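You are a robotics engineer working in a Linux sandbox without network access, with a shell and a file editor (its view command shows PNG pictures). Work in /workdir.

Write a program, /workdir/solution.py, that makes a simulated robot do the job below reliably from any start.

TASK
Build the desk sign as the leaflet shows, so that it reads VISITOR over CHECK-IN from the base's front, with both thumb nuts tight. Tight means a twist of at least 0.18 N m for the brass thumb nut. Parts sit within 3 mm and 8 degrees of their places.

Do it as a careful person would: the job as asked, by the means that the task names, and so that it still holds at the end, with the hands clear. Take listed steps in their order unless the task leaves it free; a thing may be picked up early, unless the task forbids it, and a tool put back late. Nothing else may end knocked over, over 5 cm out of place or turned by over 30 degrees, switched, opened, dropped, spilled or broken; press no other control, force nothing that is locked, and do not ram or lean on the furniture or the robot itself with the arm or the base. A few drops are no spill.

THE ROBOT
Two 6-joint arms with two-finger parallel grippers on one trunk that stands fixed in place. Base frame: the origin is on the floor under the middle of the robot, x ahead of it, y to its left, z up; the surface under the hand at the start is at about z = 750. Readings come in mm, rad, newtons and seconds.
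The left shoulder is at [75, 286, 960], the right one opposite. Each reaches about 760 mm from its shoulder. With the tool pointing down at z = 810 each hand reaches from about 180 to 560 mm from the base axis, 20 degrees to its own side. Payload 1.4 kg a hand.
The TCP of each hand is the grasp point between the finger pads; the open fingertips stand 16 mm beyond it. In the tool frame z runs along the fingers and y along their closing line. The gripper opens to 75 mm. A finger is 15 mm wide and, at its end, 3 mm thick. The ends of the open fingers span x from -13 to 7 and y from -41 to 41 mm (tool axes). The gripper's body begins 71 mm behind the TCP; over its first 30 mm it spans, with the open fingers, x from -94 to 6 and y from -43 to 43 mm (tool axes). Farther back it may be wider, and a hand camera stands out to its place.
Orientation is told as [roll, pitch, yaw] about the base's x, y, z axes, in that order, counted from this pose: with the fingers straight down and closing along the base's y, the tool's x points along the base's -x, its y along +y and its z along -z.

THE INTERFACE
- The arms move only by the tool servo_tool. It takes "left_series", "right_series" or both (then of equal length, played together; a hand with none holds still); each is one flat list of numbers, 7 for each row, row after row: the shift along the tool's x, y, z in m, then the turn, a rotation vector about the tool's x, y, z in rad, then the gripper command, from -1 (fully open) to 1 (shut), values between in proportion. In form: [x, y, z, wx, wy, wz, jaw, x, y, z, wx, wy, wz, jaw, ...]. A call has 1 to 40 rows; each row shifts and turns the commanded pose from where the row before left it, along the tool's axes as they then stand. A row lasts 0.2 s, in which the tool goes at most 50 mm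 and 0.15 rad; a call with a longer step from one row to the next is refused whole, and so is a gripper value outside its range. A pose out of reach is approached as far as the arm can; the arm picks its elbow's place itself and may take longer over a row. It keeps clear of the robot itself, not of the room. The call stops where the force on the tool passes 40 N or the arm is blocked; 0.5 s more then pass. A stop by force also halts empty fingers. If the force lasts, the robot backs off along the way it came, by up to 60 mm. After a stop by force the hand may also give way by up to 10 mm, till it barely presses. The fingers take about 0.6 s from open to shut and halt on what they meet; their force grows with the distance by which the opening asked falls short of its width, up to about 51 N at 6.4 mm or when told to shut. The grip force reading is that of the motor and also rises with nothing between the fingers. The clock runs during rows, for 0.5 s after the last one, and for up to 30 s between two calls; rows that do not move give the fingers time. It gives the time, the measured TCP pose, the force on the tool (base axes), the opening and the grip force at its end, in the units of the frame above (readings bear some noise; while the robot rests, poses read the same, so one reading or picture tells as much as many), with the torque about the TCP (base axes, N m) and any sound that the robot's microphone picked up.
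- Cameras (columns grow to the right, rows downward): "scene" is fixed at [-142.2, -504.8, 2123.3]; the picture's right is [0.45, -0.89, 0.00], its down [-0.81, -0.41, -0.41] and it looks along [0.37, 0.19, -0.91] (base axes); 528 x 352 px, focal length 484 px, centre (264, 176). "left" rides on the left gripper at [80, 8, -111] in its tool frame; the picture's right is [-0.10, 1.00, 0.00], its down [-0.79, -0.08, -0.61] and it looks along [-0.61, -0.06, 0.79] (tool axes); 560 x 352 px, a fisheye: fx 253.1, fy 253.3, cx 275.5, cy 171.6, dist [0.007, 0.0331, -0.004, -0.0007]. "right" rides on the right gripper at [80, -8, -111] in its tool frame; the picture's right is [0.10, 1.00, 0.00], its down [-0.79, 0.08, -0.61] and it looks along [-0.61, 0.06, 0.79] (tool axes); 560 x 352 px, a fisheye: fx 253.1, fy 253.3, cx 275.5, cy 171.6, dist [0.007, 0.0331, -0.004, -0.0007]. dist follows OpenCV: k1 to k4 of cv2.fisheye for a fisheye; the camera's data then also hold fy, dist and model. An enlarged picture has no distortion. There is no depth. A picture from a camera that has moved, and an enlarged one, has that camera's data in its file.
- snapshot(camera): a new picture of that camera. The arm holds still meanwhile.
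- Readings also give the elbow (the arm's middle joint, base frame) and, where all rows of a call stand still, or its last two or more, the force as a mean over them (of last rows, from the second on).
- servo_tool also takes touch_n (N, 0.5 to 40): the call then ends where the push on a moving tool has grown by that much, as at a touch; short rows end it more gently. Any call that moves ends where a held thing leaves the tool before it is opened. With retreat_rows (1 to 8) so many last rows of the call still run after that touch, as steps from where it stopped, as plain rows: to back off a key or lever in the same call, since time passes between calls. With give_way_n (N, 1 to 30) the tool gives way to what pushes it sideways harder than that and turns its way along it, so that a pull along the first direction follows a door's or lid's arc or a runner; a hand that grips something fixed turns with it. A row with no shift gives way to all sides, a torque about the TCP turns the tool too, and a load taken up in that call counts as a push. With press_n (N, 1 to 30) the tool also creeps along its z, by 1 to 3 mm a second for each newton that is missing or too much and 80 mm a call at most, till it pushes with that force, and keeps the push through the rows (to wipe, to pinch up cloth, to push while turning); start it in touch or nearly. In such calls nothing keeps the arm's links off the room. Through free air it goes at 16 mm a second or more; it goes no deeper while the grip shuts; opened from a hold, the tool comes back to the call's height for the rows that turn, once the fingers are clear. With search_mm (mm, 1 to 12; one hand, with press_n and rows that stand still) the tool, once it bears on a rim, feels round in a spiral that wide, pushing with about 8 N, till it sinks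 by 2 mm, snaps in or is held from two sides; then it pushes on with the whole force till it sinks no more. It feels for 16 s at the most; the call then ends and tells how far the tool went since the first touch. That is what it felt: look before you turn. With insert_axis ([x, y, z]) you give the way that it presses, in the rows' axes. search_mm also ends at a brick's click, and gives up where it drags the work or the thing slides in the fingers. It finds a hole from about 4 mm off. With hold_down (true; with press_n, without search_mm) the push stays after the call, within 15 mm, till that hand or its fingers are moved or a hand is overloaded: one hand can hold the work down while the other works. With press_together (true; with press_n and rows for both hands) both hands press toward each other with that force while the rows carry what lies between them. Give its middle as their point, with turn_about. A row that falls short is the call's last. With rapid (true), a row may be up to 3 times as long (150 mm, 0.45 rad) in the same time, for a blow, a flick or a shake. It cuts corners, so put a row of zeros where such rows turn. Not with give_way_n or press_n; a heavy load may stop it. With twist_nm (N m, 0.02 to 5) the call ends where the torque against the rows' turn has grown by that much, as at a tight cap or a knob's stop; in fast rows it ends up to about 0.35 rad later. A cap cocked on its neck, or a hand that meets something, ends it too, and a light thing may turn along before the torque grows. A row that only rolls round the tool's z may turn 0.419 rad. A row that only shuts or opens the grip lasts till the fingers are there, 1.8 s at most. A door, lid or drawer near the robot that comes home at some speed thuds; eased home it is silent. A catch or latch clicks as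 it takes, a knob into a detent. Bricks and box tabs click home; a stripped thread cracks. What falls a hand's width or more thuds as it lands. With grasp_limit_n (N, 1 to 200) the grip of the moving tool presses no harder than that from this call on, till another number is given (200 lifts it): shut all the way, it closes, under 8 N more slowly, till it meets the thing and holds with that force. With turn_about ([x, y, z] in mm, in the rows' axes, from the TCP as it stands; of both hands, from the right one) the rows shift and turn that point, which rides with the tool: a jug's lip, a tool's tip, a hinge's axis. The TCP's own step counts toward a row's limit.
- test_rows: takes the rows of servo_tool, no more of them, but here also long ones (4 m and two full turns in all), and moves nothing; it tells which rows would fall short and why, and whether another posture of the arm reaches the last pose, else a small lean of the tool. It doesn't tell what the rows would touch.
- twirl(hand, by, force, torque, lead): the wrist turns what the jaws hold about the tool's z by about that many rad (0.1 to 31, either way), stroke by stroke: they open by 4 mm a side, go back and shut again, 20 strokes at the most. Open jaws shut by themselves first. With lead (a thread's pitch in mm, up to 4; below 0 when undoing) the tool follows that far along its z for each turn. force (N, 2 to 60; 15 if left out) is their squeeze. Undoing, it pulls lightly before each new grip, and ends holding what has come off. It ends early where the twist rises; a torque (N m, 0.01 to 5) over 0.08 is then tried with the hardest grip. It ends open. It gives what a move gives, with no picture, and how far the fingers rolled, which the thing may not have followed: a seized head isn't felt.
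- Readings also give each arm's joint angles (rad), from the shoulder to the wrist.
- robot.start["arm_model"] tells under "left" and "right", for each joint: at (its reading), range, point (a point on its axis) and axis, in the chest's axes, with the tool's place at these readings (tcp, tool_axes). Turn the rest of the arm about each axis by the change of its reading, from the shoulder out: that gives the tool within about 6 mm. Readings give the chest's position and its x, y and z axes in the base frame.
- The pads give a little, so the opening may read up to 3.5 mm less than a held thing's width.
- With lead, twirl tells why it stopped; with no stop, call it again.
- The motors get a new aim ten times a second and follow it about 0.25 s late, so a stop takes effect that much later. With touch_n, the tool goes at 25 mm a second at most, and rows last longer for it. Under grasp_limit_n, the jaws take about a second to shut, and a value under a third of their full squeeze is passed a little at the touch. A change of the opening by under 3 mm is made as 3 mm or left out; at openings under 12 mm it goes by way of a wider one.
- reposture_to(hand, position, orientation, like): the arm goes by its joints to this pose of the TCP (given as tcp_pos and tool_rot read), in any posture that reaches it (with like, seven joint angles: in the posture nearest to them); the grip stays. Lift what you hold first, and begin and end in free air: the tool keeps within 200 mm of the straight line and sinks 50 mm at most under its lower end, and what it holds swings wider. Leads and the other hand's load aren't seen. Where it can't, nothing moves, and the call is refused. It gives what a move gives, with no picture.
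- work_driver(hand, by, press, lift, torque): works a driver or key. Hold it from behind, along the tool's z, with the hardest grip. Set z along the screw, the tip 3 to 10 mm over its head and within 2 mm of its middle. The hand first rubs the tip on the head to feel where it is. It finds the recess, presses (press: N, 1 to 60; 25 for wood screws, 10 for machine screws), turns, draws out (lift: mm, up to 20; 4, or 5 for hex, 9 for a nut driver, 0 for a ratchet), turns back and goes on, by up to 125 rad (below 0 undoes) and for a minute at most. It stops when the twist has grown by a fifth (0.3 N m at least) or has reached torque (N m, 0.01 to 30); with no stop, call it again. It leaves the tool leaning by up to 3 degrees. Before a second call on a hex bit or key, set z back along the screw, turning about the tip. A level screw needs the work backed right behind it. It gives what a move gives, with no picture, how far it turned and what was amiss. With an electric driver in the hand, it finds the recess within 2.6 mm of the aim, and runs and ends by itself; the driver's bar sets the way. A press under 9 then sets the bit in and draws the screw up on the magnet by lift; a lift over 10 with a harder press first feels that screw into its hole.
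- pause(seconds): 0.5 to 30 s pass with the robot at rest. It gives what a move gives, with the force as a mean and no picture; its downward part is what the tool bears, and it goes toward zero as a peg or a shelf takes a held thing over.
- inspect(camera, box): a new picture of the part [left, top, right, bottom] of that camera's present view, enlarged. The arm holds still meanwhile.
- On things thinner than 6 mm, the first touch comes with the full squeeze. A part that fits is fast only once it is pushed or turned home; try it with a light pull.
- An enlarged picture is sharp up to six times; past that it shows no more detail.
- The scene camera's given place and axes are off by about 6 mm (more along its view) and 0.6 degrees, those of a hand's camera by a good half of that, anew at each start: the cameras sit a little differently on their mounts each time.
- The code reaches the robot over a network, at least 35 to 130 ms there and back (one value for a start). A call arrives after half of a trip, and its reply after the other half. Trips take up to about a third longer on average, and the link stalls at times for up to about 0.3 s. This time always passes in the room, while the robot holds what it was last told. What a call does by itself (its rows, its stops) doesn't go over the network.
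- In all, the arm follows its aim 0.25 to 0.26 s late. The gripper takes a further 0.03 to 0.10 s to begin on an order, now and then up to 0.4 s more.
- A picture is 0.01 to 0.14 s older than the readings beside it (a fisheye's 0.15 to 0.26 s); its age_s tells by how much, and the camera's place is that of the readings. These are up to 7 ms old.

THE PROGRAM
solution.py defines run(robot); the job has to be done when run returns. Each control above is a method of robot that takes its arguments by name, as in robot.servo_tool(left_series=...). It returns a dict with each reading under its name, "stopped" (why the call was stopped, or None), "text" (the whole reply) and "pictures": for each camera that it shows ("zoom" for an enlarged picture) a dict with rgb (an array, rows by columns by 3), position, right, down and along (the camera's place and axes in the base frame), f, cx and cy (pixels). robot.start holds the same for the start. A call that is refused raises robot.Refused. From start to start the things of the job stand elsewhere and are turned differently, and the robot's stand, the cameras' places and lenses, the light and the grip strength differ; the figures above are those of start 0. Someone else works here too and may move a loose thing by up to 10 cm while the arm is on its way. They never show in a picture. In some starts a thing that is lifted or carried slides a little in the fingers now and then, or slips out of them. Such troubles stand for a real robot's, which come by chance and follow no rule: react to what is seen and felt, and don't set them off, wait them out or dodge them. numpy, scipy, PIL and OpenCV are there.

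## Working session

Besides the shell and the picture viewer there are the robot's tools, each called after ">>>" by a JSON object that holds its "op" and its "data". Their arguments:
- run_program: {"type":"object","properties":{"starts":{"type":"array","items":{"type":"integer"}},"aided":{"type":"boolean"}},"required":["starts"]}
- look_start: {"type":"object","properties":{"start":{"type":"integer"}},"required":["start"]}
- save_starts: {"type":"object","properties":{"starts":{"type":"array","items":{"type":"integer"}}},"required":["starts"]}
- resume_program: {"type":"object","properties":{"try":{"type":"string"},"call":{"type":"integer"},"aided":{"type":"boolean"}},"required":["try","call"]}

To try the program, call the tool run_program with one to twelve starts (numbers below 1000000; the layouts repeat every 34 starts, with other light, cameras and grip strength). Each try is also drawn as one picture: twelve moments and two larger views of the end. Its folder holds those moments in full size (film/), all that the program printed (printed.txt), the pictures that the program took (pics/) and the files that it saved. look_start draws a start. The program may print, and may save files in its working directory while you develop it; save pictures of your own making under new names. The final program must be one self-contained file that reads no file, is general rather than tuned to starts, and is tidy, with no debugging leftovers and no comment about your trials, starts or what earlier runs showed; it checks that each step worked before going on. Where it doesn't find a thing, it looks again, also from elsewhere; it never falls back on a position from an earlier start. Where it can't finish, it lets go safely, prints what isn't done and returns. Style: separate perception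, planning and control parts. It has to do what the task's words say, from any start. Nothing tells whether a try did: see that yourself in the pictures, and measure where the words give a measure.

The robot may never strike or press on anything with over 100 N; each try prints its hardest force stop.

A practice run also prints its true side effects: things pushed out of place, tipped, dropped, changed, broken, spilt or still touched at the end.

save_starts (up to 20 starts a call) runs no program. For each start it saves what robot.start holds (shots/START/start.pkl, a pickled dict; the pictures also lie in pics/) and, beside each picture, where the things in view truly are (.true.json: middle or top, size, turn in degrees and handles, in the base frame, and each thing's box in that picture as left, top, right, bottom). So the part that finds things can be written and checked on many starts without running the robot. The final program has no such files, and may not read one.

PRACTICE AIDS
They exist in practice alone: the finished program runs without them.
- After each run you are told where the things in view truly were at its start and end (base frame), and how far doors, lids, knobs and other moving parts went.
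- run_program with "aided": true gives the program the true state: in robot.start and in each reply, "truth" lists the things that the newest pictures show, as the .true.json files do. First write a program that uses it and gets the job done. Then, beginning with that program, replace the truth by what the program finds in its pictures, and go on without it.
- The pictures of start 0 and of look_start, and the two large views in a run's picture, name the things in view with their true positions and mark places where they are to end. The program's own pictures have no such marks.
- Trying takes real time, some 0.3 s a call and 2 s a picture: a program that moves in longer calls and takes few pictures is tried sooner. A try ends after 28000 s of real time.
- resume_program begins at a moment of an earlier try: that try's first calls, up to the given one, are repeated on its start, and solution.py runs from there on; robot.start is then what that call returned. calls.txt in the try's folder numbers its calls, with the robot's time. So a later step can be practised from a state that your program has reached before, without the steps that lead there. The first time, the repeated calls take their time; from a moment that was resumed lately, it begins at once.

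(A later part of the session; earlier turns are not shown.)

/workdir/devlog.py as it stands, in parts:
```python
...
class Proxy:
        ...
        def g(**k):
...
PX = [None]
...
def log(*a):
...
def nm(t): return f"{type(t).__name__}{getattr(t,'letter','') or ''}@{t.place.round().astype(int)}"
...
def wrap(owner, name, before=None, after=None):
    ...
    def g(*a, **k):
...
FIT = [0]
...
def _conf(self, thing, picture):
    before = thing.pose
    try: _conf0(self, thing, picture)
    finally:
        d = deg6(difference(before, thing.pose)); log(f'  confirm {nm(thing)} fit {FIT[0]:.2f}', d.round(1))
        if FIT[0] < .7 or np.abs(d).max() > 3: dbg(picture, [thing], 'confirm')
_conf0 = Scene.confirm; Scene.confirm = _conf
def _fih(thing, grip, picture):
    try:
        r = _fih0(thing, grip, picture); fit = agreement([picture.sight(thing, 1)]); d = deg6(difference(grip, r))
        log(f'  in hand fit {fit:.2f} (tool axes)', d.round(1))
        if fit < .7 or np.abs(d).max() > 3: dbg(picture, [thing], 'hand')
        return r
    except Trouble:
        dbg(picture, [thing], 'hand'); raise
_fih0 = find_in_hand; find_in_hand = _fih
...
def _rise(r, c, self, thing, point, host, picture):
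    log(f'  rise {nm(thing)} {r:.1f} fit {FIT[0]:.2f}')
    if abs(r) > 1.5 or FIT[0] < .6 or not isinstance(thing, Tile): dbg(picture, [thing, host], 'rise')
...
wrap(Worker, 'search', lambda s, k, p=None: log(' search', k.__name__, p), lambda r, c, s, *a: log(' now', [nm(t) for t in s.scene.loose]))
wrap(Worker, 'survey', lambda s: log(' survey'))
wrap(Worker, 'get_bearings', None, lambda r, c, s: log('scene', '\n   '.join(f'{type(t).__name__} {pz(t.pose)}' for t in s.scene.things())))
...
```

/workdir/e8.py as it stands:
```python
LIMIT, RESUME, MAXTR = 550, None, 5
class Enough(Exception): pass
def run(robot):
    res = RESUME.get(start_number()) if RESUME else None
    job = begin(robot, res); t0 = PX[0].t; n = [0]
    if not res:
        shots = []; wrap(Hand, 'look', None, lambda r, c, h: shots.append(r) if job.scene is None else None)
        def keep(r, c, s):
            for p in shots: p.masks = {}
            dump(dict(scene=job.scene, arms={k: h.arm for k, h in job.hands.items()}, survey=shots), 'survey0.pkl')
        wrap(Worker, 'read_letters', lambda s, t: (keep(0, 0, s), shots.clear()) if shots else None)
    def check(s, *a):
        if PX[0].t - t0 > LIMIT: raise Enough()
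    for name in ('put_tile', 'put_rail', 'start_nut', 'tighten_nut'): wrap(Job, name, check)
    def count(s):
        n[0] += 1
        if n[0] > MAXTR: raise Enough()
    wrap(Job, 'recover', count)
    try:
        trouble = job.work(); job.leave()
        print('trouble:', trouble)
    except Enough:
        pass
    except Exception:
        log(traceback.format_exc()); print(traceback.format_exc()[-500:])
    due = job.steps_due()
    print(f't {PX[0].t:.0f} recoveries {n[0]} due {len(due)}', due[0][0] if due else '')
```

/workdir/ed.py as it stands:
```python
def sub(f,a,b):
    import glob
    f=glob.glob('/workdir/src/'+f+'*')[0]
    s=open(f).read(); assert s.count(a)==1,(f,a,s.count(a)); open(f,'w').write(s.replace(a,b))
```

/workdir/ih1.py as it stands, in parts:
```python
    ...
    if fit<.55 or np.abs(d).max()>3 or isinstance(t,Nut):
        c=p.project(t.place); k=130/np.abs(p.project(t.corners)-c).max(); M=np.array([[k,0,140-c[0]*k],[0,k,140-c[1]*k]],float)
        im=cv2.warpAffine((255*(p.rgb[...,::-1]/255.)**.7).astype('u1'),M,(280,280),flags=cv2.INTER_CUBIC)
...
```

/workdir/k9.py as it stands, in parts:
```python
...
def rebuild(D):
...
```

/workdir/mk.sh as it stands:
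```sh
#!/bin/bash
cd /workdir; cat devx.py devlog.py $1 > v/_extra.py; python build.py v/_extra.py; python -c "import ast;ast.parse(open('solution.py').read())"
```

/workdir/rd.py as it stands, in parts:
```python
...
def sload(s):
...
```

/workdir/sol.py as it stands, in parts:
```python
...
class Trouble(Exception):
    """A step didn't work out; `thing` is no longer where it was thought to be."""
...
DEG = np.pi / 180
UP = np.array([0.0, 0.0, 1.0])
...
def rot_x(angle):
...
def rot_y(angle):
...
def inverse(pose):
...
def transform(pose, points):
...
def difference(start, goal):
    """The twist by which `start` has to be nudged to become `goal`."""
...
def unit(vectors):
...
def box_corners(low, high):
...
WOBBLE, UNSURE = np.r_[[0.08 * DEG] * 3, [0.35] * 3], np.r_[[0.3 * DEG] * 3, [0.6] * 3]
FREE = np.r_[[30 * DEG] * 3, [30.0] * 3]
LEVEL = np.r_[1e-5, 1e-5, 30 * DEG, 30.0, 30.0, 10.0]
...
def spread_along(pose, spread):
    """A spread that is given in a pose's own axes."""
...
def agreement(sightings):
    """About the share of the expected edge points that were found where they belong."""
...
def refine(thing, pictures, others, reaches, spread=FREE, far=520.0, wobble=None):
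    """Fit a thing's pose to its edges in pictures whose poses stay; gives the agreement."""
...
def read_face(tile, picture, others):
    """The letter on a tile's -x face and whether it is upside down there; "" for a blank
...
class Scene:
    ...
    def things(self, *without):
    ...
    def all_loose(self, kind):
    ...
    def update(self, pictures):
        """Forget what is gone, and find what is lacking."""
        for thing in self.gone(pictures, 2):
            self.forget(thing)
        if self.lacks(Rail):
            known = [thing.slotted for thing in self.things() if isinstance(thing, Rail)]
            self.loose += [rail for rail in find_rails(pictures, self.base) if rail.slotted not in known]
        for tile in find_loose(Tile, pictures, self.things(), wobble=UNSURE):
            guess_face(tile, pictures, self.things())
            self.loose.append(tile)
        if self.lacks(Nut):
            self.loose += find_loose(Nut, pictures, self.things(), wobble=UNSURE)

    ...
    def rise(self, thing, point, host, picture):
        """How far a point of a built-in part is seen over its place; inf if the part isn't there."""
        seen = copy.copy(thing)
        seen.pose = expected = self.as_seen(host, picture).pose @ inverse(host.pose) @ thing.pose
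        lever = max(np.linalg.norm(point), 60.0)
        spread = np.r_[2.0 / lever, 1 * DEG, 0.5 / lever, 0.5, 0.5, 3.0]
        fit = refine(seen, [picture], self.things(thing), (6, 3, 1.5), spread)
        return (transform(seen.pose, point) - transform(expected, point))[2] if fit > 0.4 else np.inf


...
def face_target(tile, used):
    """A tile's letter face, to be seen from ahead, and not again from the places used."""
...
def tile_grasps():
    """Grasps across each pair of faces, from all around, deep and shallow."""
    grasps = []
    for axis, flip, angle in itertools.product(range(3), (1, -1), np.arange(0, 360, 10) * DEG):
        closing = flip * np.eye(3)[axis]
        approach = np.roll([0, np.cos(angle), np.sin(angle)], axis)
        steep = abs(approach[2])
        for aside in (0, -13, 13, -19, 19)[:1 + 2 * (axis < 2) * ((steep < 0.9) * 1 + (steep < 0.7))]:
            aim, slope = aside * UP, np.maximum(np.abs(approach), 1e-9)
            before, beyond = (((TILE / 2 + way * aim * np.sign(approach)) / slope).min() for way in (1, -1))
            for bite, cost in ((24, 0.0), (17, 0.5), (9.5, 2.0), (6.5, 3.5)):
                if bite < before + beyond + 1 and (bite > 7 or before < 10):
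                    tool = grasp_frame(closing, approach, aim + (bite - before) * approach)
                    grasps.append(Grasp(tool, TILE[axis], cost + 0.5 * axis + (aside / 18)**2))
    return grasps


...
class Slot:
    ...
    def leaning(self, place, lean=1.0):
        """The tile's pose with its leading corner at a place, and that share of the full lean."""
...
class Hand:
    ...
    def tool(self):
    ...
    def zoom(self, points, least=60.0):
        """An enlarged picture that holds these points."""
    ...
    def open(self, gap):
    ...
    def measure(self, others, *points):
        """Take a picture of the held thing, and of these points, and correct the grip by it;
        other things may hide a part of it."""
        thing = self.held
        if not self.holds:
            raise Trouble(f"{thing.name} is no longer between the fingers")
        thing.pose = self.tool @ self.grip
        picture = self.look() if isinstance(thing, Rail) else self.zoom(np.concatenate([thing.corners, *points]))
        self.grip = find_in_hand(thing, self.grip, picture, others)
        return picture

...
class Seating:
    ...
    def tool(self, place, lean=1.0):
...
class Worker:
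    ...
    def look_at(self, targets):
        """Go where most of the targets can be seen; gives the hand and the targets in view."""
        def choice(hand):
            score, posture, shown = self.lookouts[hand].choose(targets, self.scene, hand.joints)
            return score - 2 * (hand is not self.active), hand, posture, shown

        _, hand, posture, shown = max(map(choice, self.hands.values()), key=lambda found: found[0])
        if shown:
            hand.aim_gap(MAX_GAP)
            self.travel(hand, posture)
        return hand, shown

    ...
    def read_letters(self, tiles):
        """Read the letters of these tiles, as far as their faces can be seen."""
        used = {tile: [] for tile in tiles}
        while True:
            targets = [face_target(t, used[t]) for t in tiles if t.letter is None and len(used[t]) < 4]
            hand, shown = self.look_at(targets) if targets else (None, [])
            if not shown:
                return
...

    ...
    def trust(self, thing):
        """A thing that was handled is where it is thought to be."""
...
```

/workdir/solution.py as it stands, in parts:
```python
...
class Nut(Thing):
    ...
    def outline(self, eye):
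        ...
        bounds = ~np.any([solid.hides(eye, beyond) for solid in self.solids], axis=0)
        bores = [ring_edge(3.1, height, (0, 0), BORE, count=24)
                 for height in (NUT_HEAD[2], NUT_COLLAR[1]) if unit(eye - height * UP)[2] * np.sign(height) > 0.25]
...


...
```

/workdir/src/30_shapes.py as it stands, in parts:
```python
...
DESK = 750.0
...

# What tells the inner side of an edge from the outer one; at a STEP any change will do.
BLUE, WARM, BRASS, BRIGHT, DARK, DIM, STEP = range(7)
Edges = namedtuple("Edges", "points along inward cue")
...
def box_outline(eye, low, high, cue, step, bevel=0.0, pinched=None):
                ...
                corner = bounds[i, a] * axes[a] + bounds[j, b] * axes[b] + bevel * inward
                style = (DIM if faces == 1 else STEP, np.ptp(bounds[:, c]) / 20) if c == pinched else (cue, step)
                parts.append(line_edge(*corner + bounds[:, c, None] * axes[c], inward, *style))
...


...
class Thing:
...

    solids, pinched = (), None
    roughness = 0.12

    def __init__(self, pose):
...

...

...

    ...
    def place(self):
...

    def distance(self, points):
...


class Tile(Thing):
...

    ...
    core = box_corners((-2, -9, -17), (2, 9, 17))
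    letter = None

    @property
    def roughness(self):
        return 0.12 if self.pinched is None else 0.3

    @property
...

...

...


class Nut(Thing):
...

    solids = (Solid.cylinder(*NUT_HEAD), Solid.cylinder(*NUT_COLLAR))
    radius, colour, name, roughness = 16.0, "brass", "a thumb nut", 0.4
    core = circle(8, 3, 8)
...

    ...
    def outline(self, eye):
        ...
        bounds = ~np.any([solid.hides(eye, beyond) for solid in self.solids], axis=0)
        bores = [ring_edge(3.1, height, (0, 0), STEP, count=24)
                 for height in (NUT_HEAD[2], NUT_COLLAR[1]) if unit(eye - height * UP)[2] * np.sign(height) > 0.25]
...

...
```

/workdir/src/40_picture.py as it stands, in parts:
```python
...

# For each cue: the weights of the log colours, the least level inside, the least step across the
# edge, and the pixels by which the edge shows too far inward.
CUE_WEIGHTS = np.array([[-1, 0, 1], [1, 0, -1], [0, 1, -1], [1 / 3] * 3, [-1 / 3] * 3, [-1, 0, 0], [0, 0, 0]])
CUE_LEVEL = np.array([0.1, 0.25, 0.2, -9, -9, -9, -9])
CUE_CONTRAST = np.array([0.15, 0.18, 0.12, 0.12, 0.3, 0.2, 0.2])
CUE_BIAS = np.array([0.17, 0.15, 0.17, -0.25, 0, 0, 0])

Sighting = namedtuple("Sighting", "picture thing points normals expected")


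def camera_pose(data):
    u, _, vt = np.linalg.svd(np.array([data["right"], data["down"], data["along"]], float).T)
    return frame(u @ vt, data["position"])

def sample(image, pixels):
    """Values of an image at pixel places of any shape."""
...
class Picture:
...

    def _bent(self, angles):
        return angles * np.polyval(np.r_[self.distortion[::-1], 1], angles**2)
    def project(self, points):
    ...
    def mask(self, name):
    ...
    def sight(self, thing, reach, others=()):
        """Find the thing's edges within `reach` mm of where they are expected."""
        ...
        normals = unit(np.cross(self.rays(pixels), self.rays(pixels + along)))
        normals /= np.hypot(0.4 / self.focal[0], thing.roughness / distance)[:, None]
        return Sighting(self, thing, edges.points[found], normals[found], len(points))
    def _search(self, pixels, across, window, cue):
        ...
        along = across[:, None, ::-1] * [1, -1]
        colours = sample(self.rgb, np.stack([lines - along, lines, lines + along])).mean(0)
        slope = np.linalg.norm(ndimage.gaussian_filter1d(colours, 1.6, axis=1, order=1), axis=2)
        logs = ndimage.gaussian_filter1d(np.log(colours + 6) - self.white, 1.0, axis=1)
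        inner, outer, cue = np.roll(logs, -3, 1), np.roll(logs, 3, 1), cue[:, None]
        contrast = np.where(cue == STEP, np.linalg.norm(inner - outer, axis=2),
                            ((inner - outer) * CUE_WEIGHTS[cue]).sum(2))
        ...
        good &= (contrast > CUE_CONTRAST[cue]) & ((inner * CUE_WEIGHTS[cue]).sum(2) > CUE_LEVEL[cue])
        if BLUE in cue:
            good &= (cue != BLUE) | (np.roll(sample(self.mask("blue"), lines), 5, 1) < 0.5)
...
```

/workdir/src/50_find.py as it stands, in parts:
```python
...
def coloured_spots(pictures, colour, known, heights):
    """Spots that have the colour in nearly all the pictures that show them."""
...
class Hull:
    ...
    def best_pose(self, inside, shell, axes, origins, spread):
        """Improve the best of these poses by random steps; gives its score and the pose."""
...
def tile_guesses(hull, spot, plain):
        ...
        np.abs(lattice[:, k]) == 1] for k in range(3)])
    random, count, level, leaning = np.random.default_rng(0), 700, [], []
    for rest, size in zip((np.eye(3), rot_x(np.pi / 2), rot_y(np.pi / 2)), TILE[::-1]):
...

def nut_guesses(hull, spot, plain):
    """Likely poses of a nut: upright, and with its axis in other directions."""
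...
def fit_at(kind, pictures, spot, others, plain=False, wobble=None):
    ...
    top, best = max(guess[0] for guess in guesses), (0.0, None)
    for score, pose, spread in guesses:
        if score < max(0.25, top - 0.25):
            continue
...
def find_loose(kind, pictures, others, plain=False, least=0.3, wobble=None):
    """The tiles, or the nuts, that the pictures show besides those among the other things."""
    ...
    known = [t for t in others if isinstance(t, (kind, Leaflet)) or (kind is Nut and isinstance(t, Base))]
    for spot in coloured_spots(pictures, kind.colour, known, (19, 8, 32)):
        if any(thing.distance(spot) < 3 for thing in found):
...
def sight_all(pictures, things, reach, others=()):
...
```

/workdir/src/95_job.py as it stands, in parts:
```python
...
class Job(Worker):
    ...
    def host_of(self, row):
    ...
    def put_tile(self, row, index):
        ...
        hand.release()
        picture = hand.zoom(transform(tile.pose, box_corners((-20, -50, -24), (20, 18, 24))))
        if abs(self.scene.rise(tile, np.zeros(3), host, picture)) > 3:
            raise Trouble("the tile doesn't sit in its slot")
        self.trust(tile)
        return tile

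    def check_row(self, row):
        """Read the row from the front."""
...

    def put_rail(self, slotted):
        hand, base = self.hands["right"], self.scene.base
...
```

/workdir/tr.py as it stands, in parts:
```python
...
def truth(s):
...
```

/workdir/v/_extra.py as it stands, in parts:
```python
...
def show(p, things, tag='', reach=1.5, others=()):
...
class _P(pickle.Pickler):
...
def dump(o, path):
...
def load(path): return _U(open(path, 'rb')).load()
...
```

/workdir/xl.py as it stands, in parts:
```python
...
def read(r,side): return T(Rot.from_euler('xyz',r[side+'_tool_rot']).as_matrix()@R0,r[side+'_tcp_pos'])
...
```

View /workdir/v/a.png

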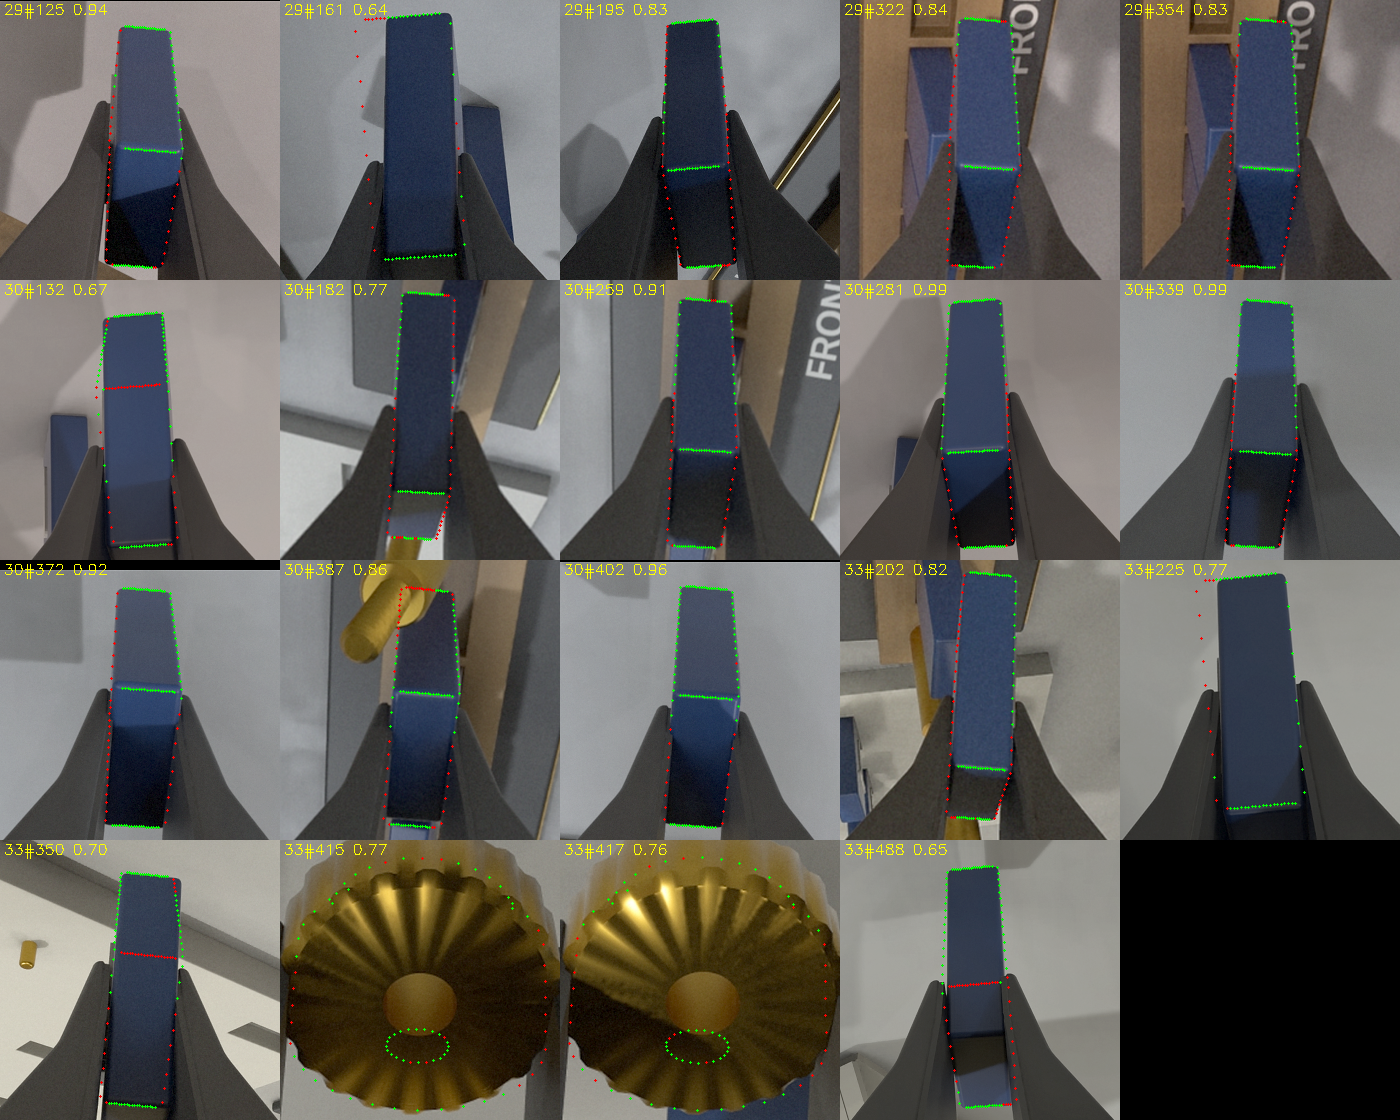

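```bash
cd /workdir && python - <<'E'
from ed import sub
sub('30','''# What tells the inner side of an edge from the outer one; at a STEP any change will do.
BLUE, WARM, BRASS, BRIGHT, DARK, DIM, STEP = range(7)''','''# What tells the inner side of an edge from the outer one; from RIDGE on any change will do.
BLUE, WARM, BRASS, BRIGHT, DARK, DIM, RIDGE, BORE = range(8)''')
sub('30','DIM if faces == 1 else STEP','DIM if faces == 1 else RIDGE')
sub('30','(0, 0), STEP, count=24)','(0, 0), BORE, count=24)')
sub('30','''    solids, pinched = (), None
    roughness = 0.12
''','''    solids, pinched = (), None
''')
sub('30','''    letter = None

    @property
    def roughness(self):
        return 0.12 if self.pinched is None else 0.3
''','''    letter = None
''')
sub('30','radius, colour, name, roughness = 16.0, "brass", "a thumb nut", 0.4','radius, colour, name = 16.0, "brass", "a thumb nut"')
s=open('src/40_picture.py').read()
a=s.index('# For each cue:'); b=s.index("Sighting = namedtuple")
s=s[:a]+'''# For each cue: the weights of the log colours, the least level inside, the least step across the
# edge, the pixels by which the edge shows too far inward, and its roughness in mm.
CUES = np.array([(-1, 0, 1, 0.1, 0.15, 0.17, 0.12),
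                 (1, 0, -1, 0.25, 0.18, 0.15, 0.12),
                 (0, 1, -1, 0.15, 0.1, 0.17, 0.4),
                 (0.33, 0.33, 0.33, -9, 0.12, -0.25, 0.12),
                 (-0.33, -0.33, -0.33, -9, 0.3, 0, 0.12),
                 (-1, 0, 0, -9, 0.2, 0, 0.3),
                 (0, 0, 0, -9, 0.2, 0, 0.3),
                 (0, 0, 0, -9, 0.3, 0, 0.12)])
CUE_WEIGHTS, (CUE_LEVEL, CUE_CONTRAST, CUE_BIAS, CUE_ROUGHNESS) = CUES[:, :3], CUES[:, 3:].T

'''+s[b:]
open('src/40_picture.py','w').write(s)
sub('40','thing.roughness / distance','CUE_ROUGHNESS[edges.cue] / distance')
sub('40','''        colours = sample(self.rgb, np.stack([lines - along, lines, lines + along])).mean(0)
''','''        strips = sample(self.rgb, np.stack([lines - along, lines, lines + along]))
        colours = strips.mean(0)
        askew = np.linalg.norm(ndimage.gaussian_filter1d(strips[2] - strips[0], 1.6, axis=1), axis=2) / 4
''')
sub('40','np.where(cue == STEP,','np.where(cue >= RIDGE,')
sub('40','''        if BLUE in cue:''','''        good &= (cue < RIDGE) | (askew < 0.5 * slope)
        if BLUE in cue:''')
sub('80','self.zoom(np.concatenate([thing.corners, *points]))','self.zoom(np.concatenate([thing.corners, *points]), 130)')
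E
cat > ih2.py <<'E'
from rd import *
data=[d for d in pickle.load(open('/tmp/ih.pkl','rb')) if isinstance(d[2],Nut)]; out=[]
for tag,first,t,g0,p,others in data:
    k=1120/p.focal[0]; print(k); p.rgb=cv2.resize(p.rgb,None,fx=k,fy=k,interpolation=cv2.INTER_AREA); p.focal=p.focal*k; p.centre=(p.centre+.5)*k-.5; p.masks={}
    out.append((tag,first,t,g0,p,others))
    for reach in (3,2,1):
      t.pose=p.tool@g0 if reach==3 else t.pose; f=refine(t,[p],[],(reach,),spread_along(p.tool,np.r_[.5*DEG,DEG,.5*DEG,1,.5,1])); print(reach,f,difference(g0,inverse(p.tool)@t.pose))
pickle.dump(out,open('/tmp/ih2.pkl','wb'))
E
sed -i 's/k=130\/np.abs(p.project(t.corners)-c).max()/k=(100 if isinstance(t,Nut) else 130)\/np.abs(p.project(t.corners)-c).max()/' ih1.py; python ih2.py; NB=1 python ih1.py /tmp/ih2.pkl;  cp v/a.png v/b.png; NB=1 python q7.py 1 17 | grep Nut
```

```text
0.5361160308266718
3 0.2763482198020331 [-0.    0.05 -0.    2.77 -0.06 -4.43]
2 0.32826772641707164 [ 0.    0.07 -0.    3.85  0.14 -5.62]
1 0.33308942723990537 [ 0.    0.08 -0.    4.13  0.05 -5.82]
0.5361160308266718
3 0.272445216985621 [-0.01  0.04  0.    1.59 -0.36 -2.56]
2 0.30415147926341185 [-0.01  0.07  0.    2.48 -0.69 -3.78]
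1 0.3513938938509787 [-0.02  0.07  0.    2.75 -1.14 -4.02]
33#415 * 0.81 [ 0.2 -2.7  0.   4.2  0.3  2. ]   total [-2.7  4.2  2. ]
33#417   0.82 [ 0.1 -0.6  0.   0.2 -0.1 -0.5]   total [-3.3  4.4  1.4]
1 Nut 3 [ 410.2 -454.5  770.7] [-0.  0.  1.] -> 0.87 (array([ 410.7, -452.8,  771.8]), array([-0.,  0.,  1.])) 0.6 s None
1 Nut 3 [370.3  -1.4 761. ] [-0.  0.  1.] -> 0.83 (array([369.2,  -0.2, 761.5]), array([-0.68, -0.03,  0.73])) 0.7 s None
17 Nut 3 [ 398.  -383.5  770.6] [-0.  0.  1.] -> 0.71 (array([ 397.6, -383.3,  770.2]), array([ 0., -0.,  1.])) 1.5 s None
17 Nut 3 [404.1  55.3 758.6] [-0.  0.  1.] -> 0.81 (array([403.2,  54.7, 756.8]), array([0., 0., 1.])) 0.5 s None
```

View /workdir/v/b.png

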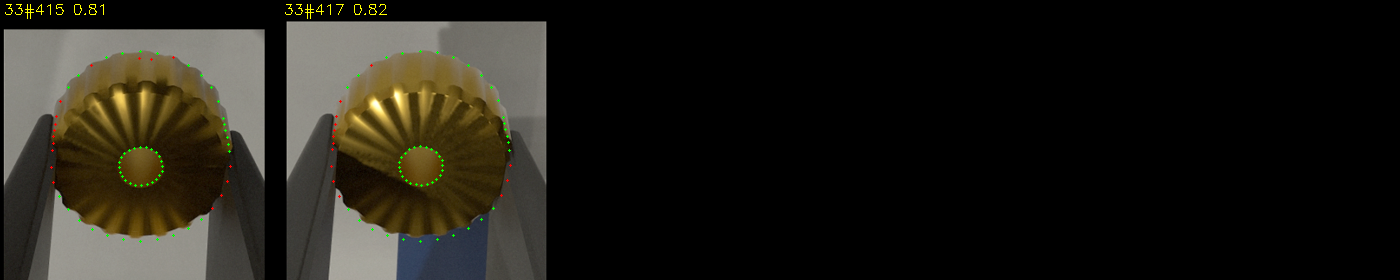

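```bash
cd /workdir && python - <<'E'
from ed import sub
sub('40','''    def _bent(self, angles):''','''    def blind_to(self, things):
        """A copy in which nothing is seen where these small things show."""
        view, free = copy.copy(self), self.mask("open").copy()
        for thing in things:
            grown = thing.corners + 4 * unit(thing.corners - thing.place)
            cv2.fillConvexPoly(free, cv2.convexHull(self.project(grown).round().astype(np.int32)), 0)
        view.masks = {**self.masks, "open": free}
        return view

    def _bent(self, angles):''')
s=open('src/50_find.py').read()
a=s.index("    random, count, level, leaning = np.random.default_rng(0), 700"); b=s.index("def nut_guesses")
s=s[:a]+'''    random, count, level, leaning = np.random.default_rng(0), 500, [], []
    rests = [(np.eye(3), 26), (np.eye(3), 37), (np.eye(3), 46), (rot_x(np.pi / 2), 17), (rot_x(np.pi / 2), 27),
             (rot_y(np.pi / 2), 6), (rot_y(np.pi / 2), 17), (rot_y(np.pi / 2), 27)]
    for rest, height in rests[:1 if plain else None]:
        axes = Rotation.from_euler("z", random.uniform(0, np.pi, count)).as_matrix() @ rest
        origins = np.c_[spot[:2] + random.uniform(-13, 13, (count, 2)), np.full(count, DESK + height)]
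        level.append((*hull.best_pose(inside, shell, axes, origins, np.r_[0, 0, 0.15, 2.5, 2.5, 0]), LEVEL))
        if not plain and height < 30:
            leaning.append((*hull.best_pose(inside, shell, axes, origins, np.r_[[0.2] * 3, [3.0] * 3]), FREE))
    return level[:1] + sorted(level[1:], key=lambda g: -g[0]) + sorted(leaning, key=lambda g: -g[0])


'''+s[b:]
open('src/50_find.py','w').write(s)
sub('50','''    for score, pose, spread in guesses:
        if score < max(0.25, top - 0.25):''','''    for number, (score, pose, spread) in enumerate(guesses):
        if score < max(0.25, top - 0.25 if number else 0):''')
sub('50','''    for spot in coloured_spots(pictures, kind.colour, known, (19, 8, 32)):''','''    pictures = [picture.blind_to([t for t in others if isinstance(t, kind)]) for picture in pictures]
    for spot in coloured_spots(pictures, kind.colour, known, (19, 8, 32)):''')
sub('60','find_loose(Tile, pictures, self.things(), wobble=UNSURE)','find_loose(Tile, pictures, self.things(), least=0.45, wobble=UNSURE)')
sub('60','find_loose(Nut, pictures, self.things(), wobble=UNSURE)','find_loose(Nut, pictures, self.things(), least=0.45, wobble=UNSURE)')
sub('60','0.5 / lever, 0.5, 0.5, 3.0]','0.5 / lever, 0.5, 2.0, 3.0]')
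sub('95','''        picture = hand.zoom(transform(tile.pose, box_corners((-20, -50, -24), (20, 18, 24))))
        if abs(self.scene.rise(tile, np.zeros(3), host, picture)) > 3:
            raise Trouble("the tile doesn't sit in its slot")
        self.trust(tile)
''','''        self.check_tiles([tile], host)
        self.trust(tile)
''')
s=open('src/95_job.py').read()
a=s.index("    def check_row(self, row):"); b=s.index("    def put_rail(")
s=s[:a]+'''    def check_tiles(self, tiles, host):
        """See from the front that these tiles show their letters and sit in their slots."""
        used = {tile: [] for tile in tiles}
        while used:
            hand, shown = self.look_at([face_target(tile, eyes) for tile, eyes in used.items() if len(eyes) < 3])
            if not shown:
                tile = next(iter(used))
                raise Trouble(f"tile {tile.letter} doesn't sit in its slot", tile)
            for tile, *_ in shown:
                picture = hand.zoom(transform(tile.pose, box_corners((-20, -40, -34), (20, 40, 24))))
                used[tile].append(picture.eye)
                if (read_face(tile, picture, self.scene.things(tile)) == (tile.letter, False)
                        and abs(self.scene.rise(tile, np.zeros(3), host, picture)) < 3):
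                    del used[tile]

    def check_row(self, row):
        host = self.host_of(row)
        self.check_tiles([t for t in self.scene.built if isinstance(t, Tile) and host.distance(t.place) < 20], host)

'''+s[b:]
open('src/95_job.py','w').write(s)
sub('90','''        """Go where most of the targets can be seen; gives the hand and the targets in view."""
''','''        """Go where most of the targets can be seen; gives the hand and the targets in view."""
''')
sub('90','''        _, hand, posture, shown = max(map(choice''','''        if not targets:
            return self.active, []
        _, hand, posture, shown = max(map(choice''')
sub('90','''            targets = [face_target(t, used[t]) for t in tiles if t.letter is None and len(used[t]) < 4]
            hand, shown = self.look_at(targets) if targets else (None, [])
''','''            hand, shown = self.look_at([face_target(tile, eyes) for tile, eyes in used.items()
                                        if tile.letter is None and len(eyes) < 4])
''')
sub('75','''        for aside in (0, -13, 13, -19, 19)[:1 + 2 * (axis < 2) * ((steep < 0.9) * 1 + (steep < 0.7))]:
            aim, slope = aside * UP, np.maximum(np.abs(approach), 1e-9)
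''','''        asides = (0, -13, 13, -19, 19)[:1 + 2 * (axis < 2) * ((steep < 0.9) * 1 + (steep < 0.7))]
        forward = [7 * np.cross(closing, np.round(approach))] * int(axis == 0 and steep > 0.9)
        for aim in [*np.outer(asides, UP), *forward]:
            slope = np.maximum(np.abs(approach), 1e-9)
''')
sub('75','cost + 0.5 * axis + (aside / 18)**2','cost + 0.5 * axis + aim @ aim / 18**2')
s=open('devlog.py').read()
s=s.replace('''def _fih(thing, grip, picture):
    try:
        r = _fih0(thing, grip, picture); fit = agreement([picture.sight(thing, 1)])''','''def keep(tag, *things):
    for p in things:
        if isinstance(p, Picture): p.masks = {}
    import io; b = io.BytesIO(); _P(b).dump(things); open(f'k{PX[0].calls:04d}_{tag}.pkl', 'wb').write(b.getvalue())
def _fih(thing, grip, picture, others):
    keep('hand', thing, grip, picture, others)
    try:
        r = _fih0(thing, grip, picture, others); fit = agreement([picture.sight(thing, 1, others)])''')
s=s.replace('''    before = thing.pose
    try: _conf0''','''    before = thing.pose; keep('confirm', self, thing, picture)
    try: _conf0''')
s=s.replace('''    log(f'  rise {nm(thing)}''','''    keep('rise', self, thing, point, host, picture)
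    log(f'  rise {nm(thing)}''')
s=s.replace("wrap(Worker, 'survey'","wrap(Scene, 'update', lambda s, p: keep('update', s, *p))\nwrap(globals(), 'fit_at', lambda k, p, s, o, plain=False, wobble=None: keep('study', k, s, o, *p) if len(p) < 4 and p and p[0].distortion is None else None, lambda r, *a, **k: FIT.__setitem__(0, r[0]))\nwrap(Hand, 'trim', None, lambda r, c, h, g, *a: log(f'   trim {r:.1f}') if r > 1.5 else None)\nwrap(Worker, 'survey'")
open('devlog.py','w').write(s)
s=open('e8.py').read().replace('def keep(','def keep0(').replace('(keep(0, 0, s)','(keep0(0, 0, s)').replace('550, None, 5','4000, None, 7'); open('e8.py','w').write(s)
E
cat > q10.py <<'E'
from rd import *
from k9 import rebuild
for s in map(int,sys.argv[1:]):
    D=sload(s); t0=time.time(); old=D['scene']; sc=rebuild(D); dt=time.time()-t0
    T=sc.all_loose(Tile); pairs=[(t,min(T,key=lambda m:np.linalg.norm(m.place-t['centre']))) for t in truth(s%34) if 'tile' in t['name']]
    a,b=np.array([(t['centre'][0]+1j*t['centre'][1],m.place[0]+1j*m.place[1]) for t,m in pairs]).T; r=((a-a.mean())*(b-b.mean()).conj()).sum(); r/=abs(r)
    print(s,round(dt),'s',len(T),len(sc.all_loose(Nut)),len(sc.all_loose(Rail)),'xy',np.sort(abs(r*(b-b.mean())-(a-a.mean()))).round(1)[[7,-2,-1]],'z',max(abs(t['centre'][2]-m.place[2]) for t,m in pairs).round(1),'fits',np.sort([agreement(sight_all(D['survey'],[t],2,sc.things())) for t in sc.loose])[:4],flush=True)
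E
python build.py; (NB=1 python q10.py 33 29 1 > v/o1.txt & NB=1 python q10.py 30 17 23 > v/o2.txt; wait; cat v/o1.txt v/o2.txt)
```

```text
33 50 s 15 2 2 xy [0.6 0.8 0.9] z 0.3 fits [0.72 0.73 0.75 0.77]
29 51 s 15 2 2 xy [0.7 1.  1. ] z 0.2 fits [0.68 0.72 0.77 0.79]
1 48 s 15 2 2 xy [0.7 1.  1.4] z 4.1 fits [0.49 0.75 0.77 0.8 ]
30 45 s 15 2 2 xy [0.4 1.3 1.3] z 0.7 fits [0.65 0.8  0.8  0.81]
17 51 s 15 2 2 xy [0.5 0.9 1.1] z 0.6 fits [0.76 0.79 0.8  0.8 ]
23 50 s 15 2 2 xy [0.3 0.8 0.8] z 0.5 fits [0.74 0.77 0.78 0.8 ]
```

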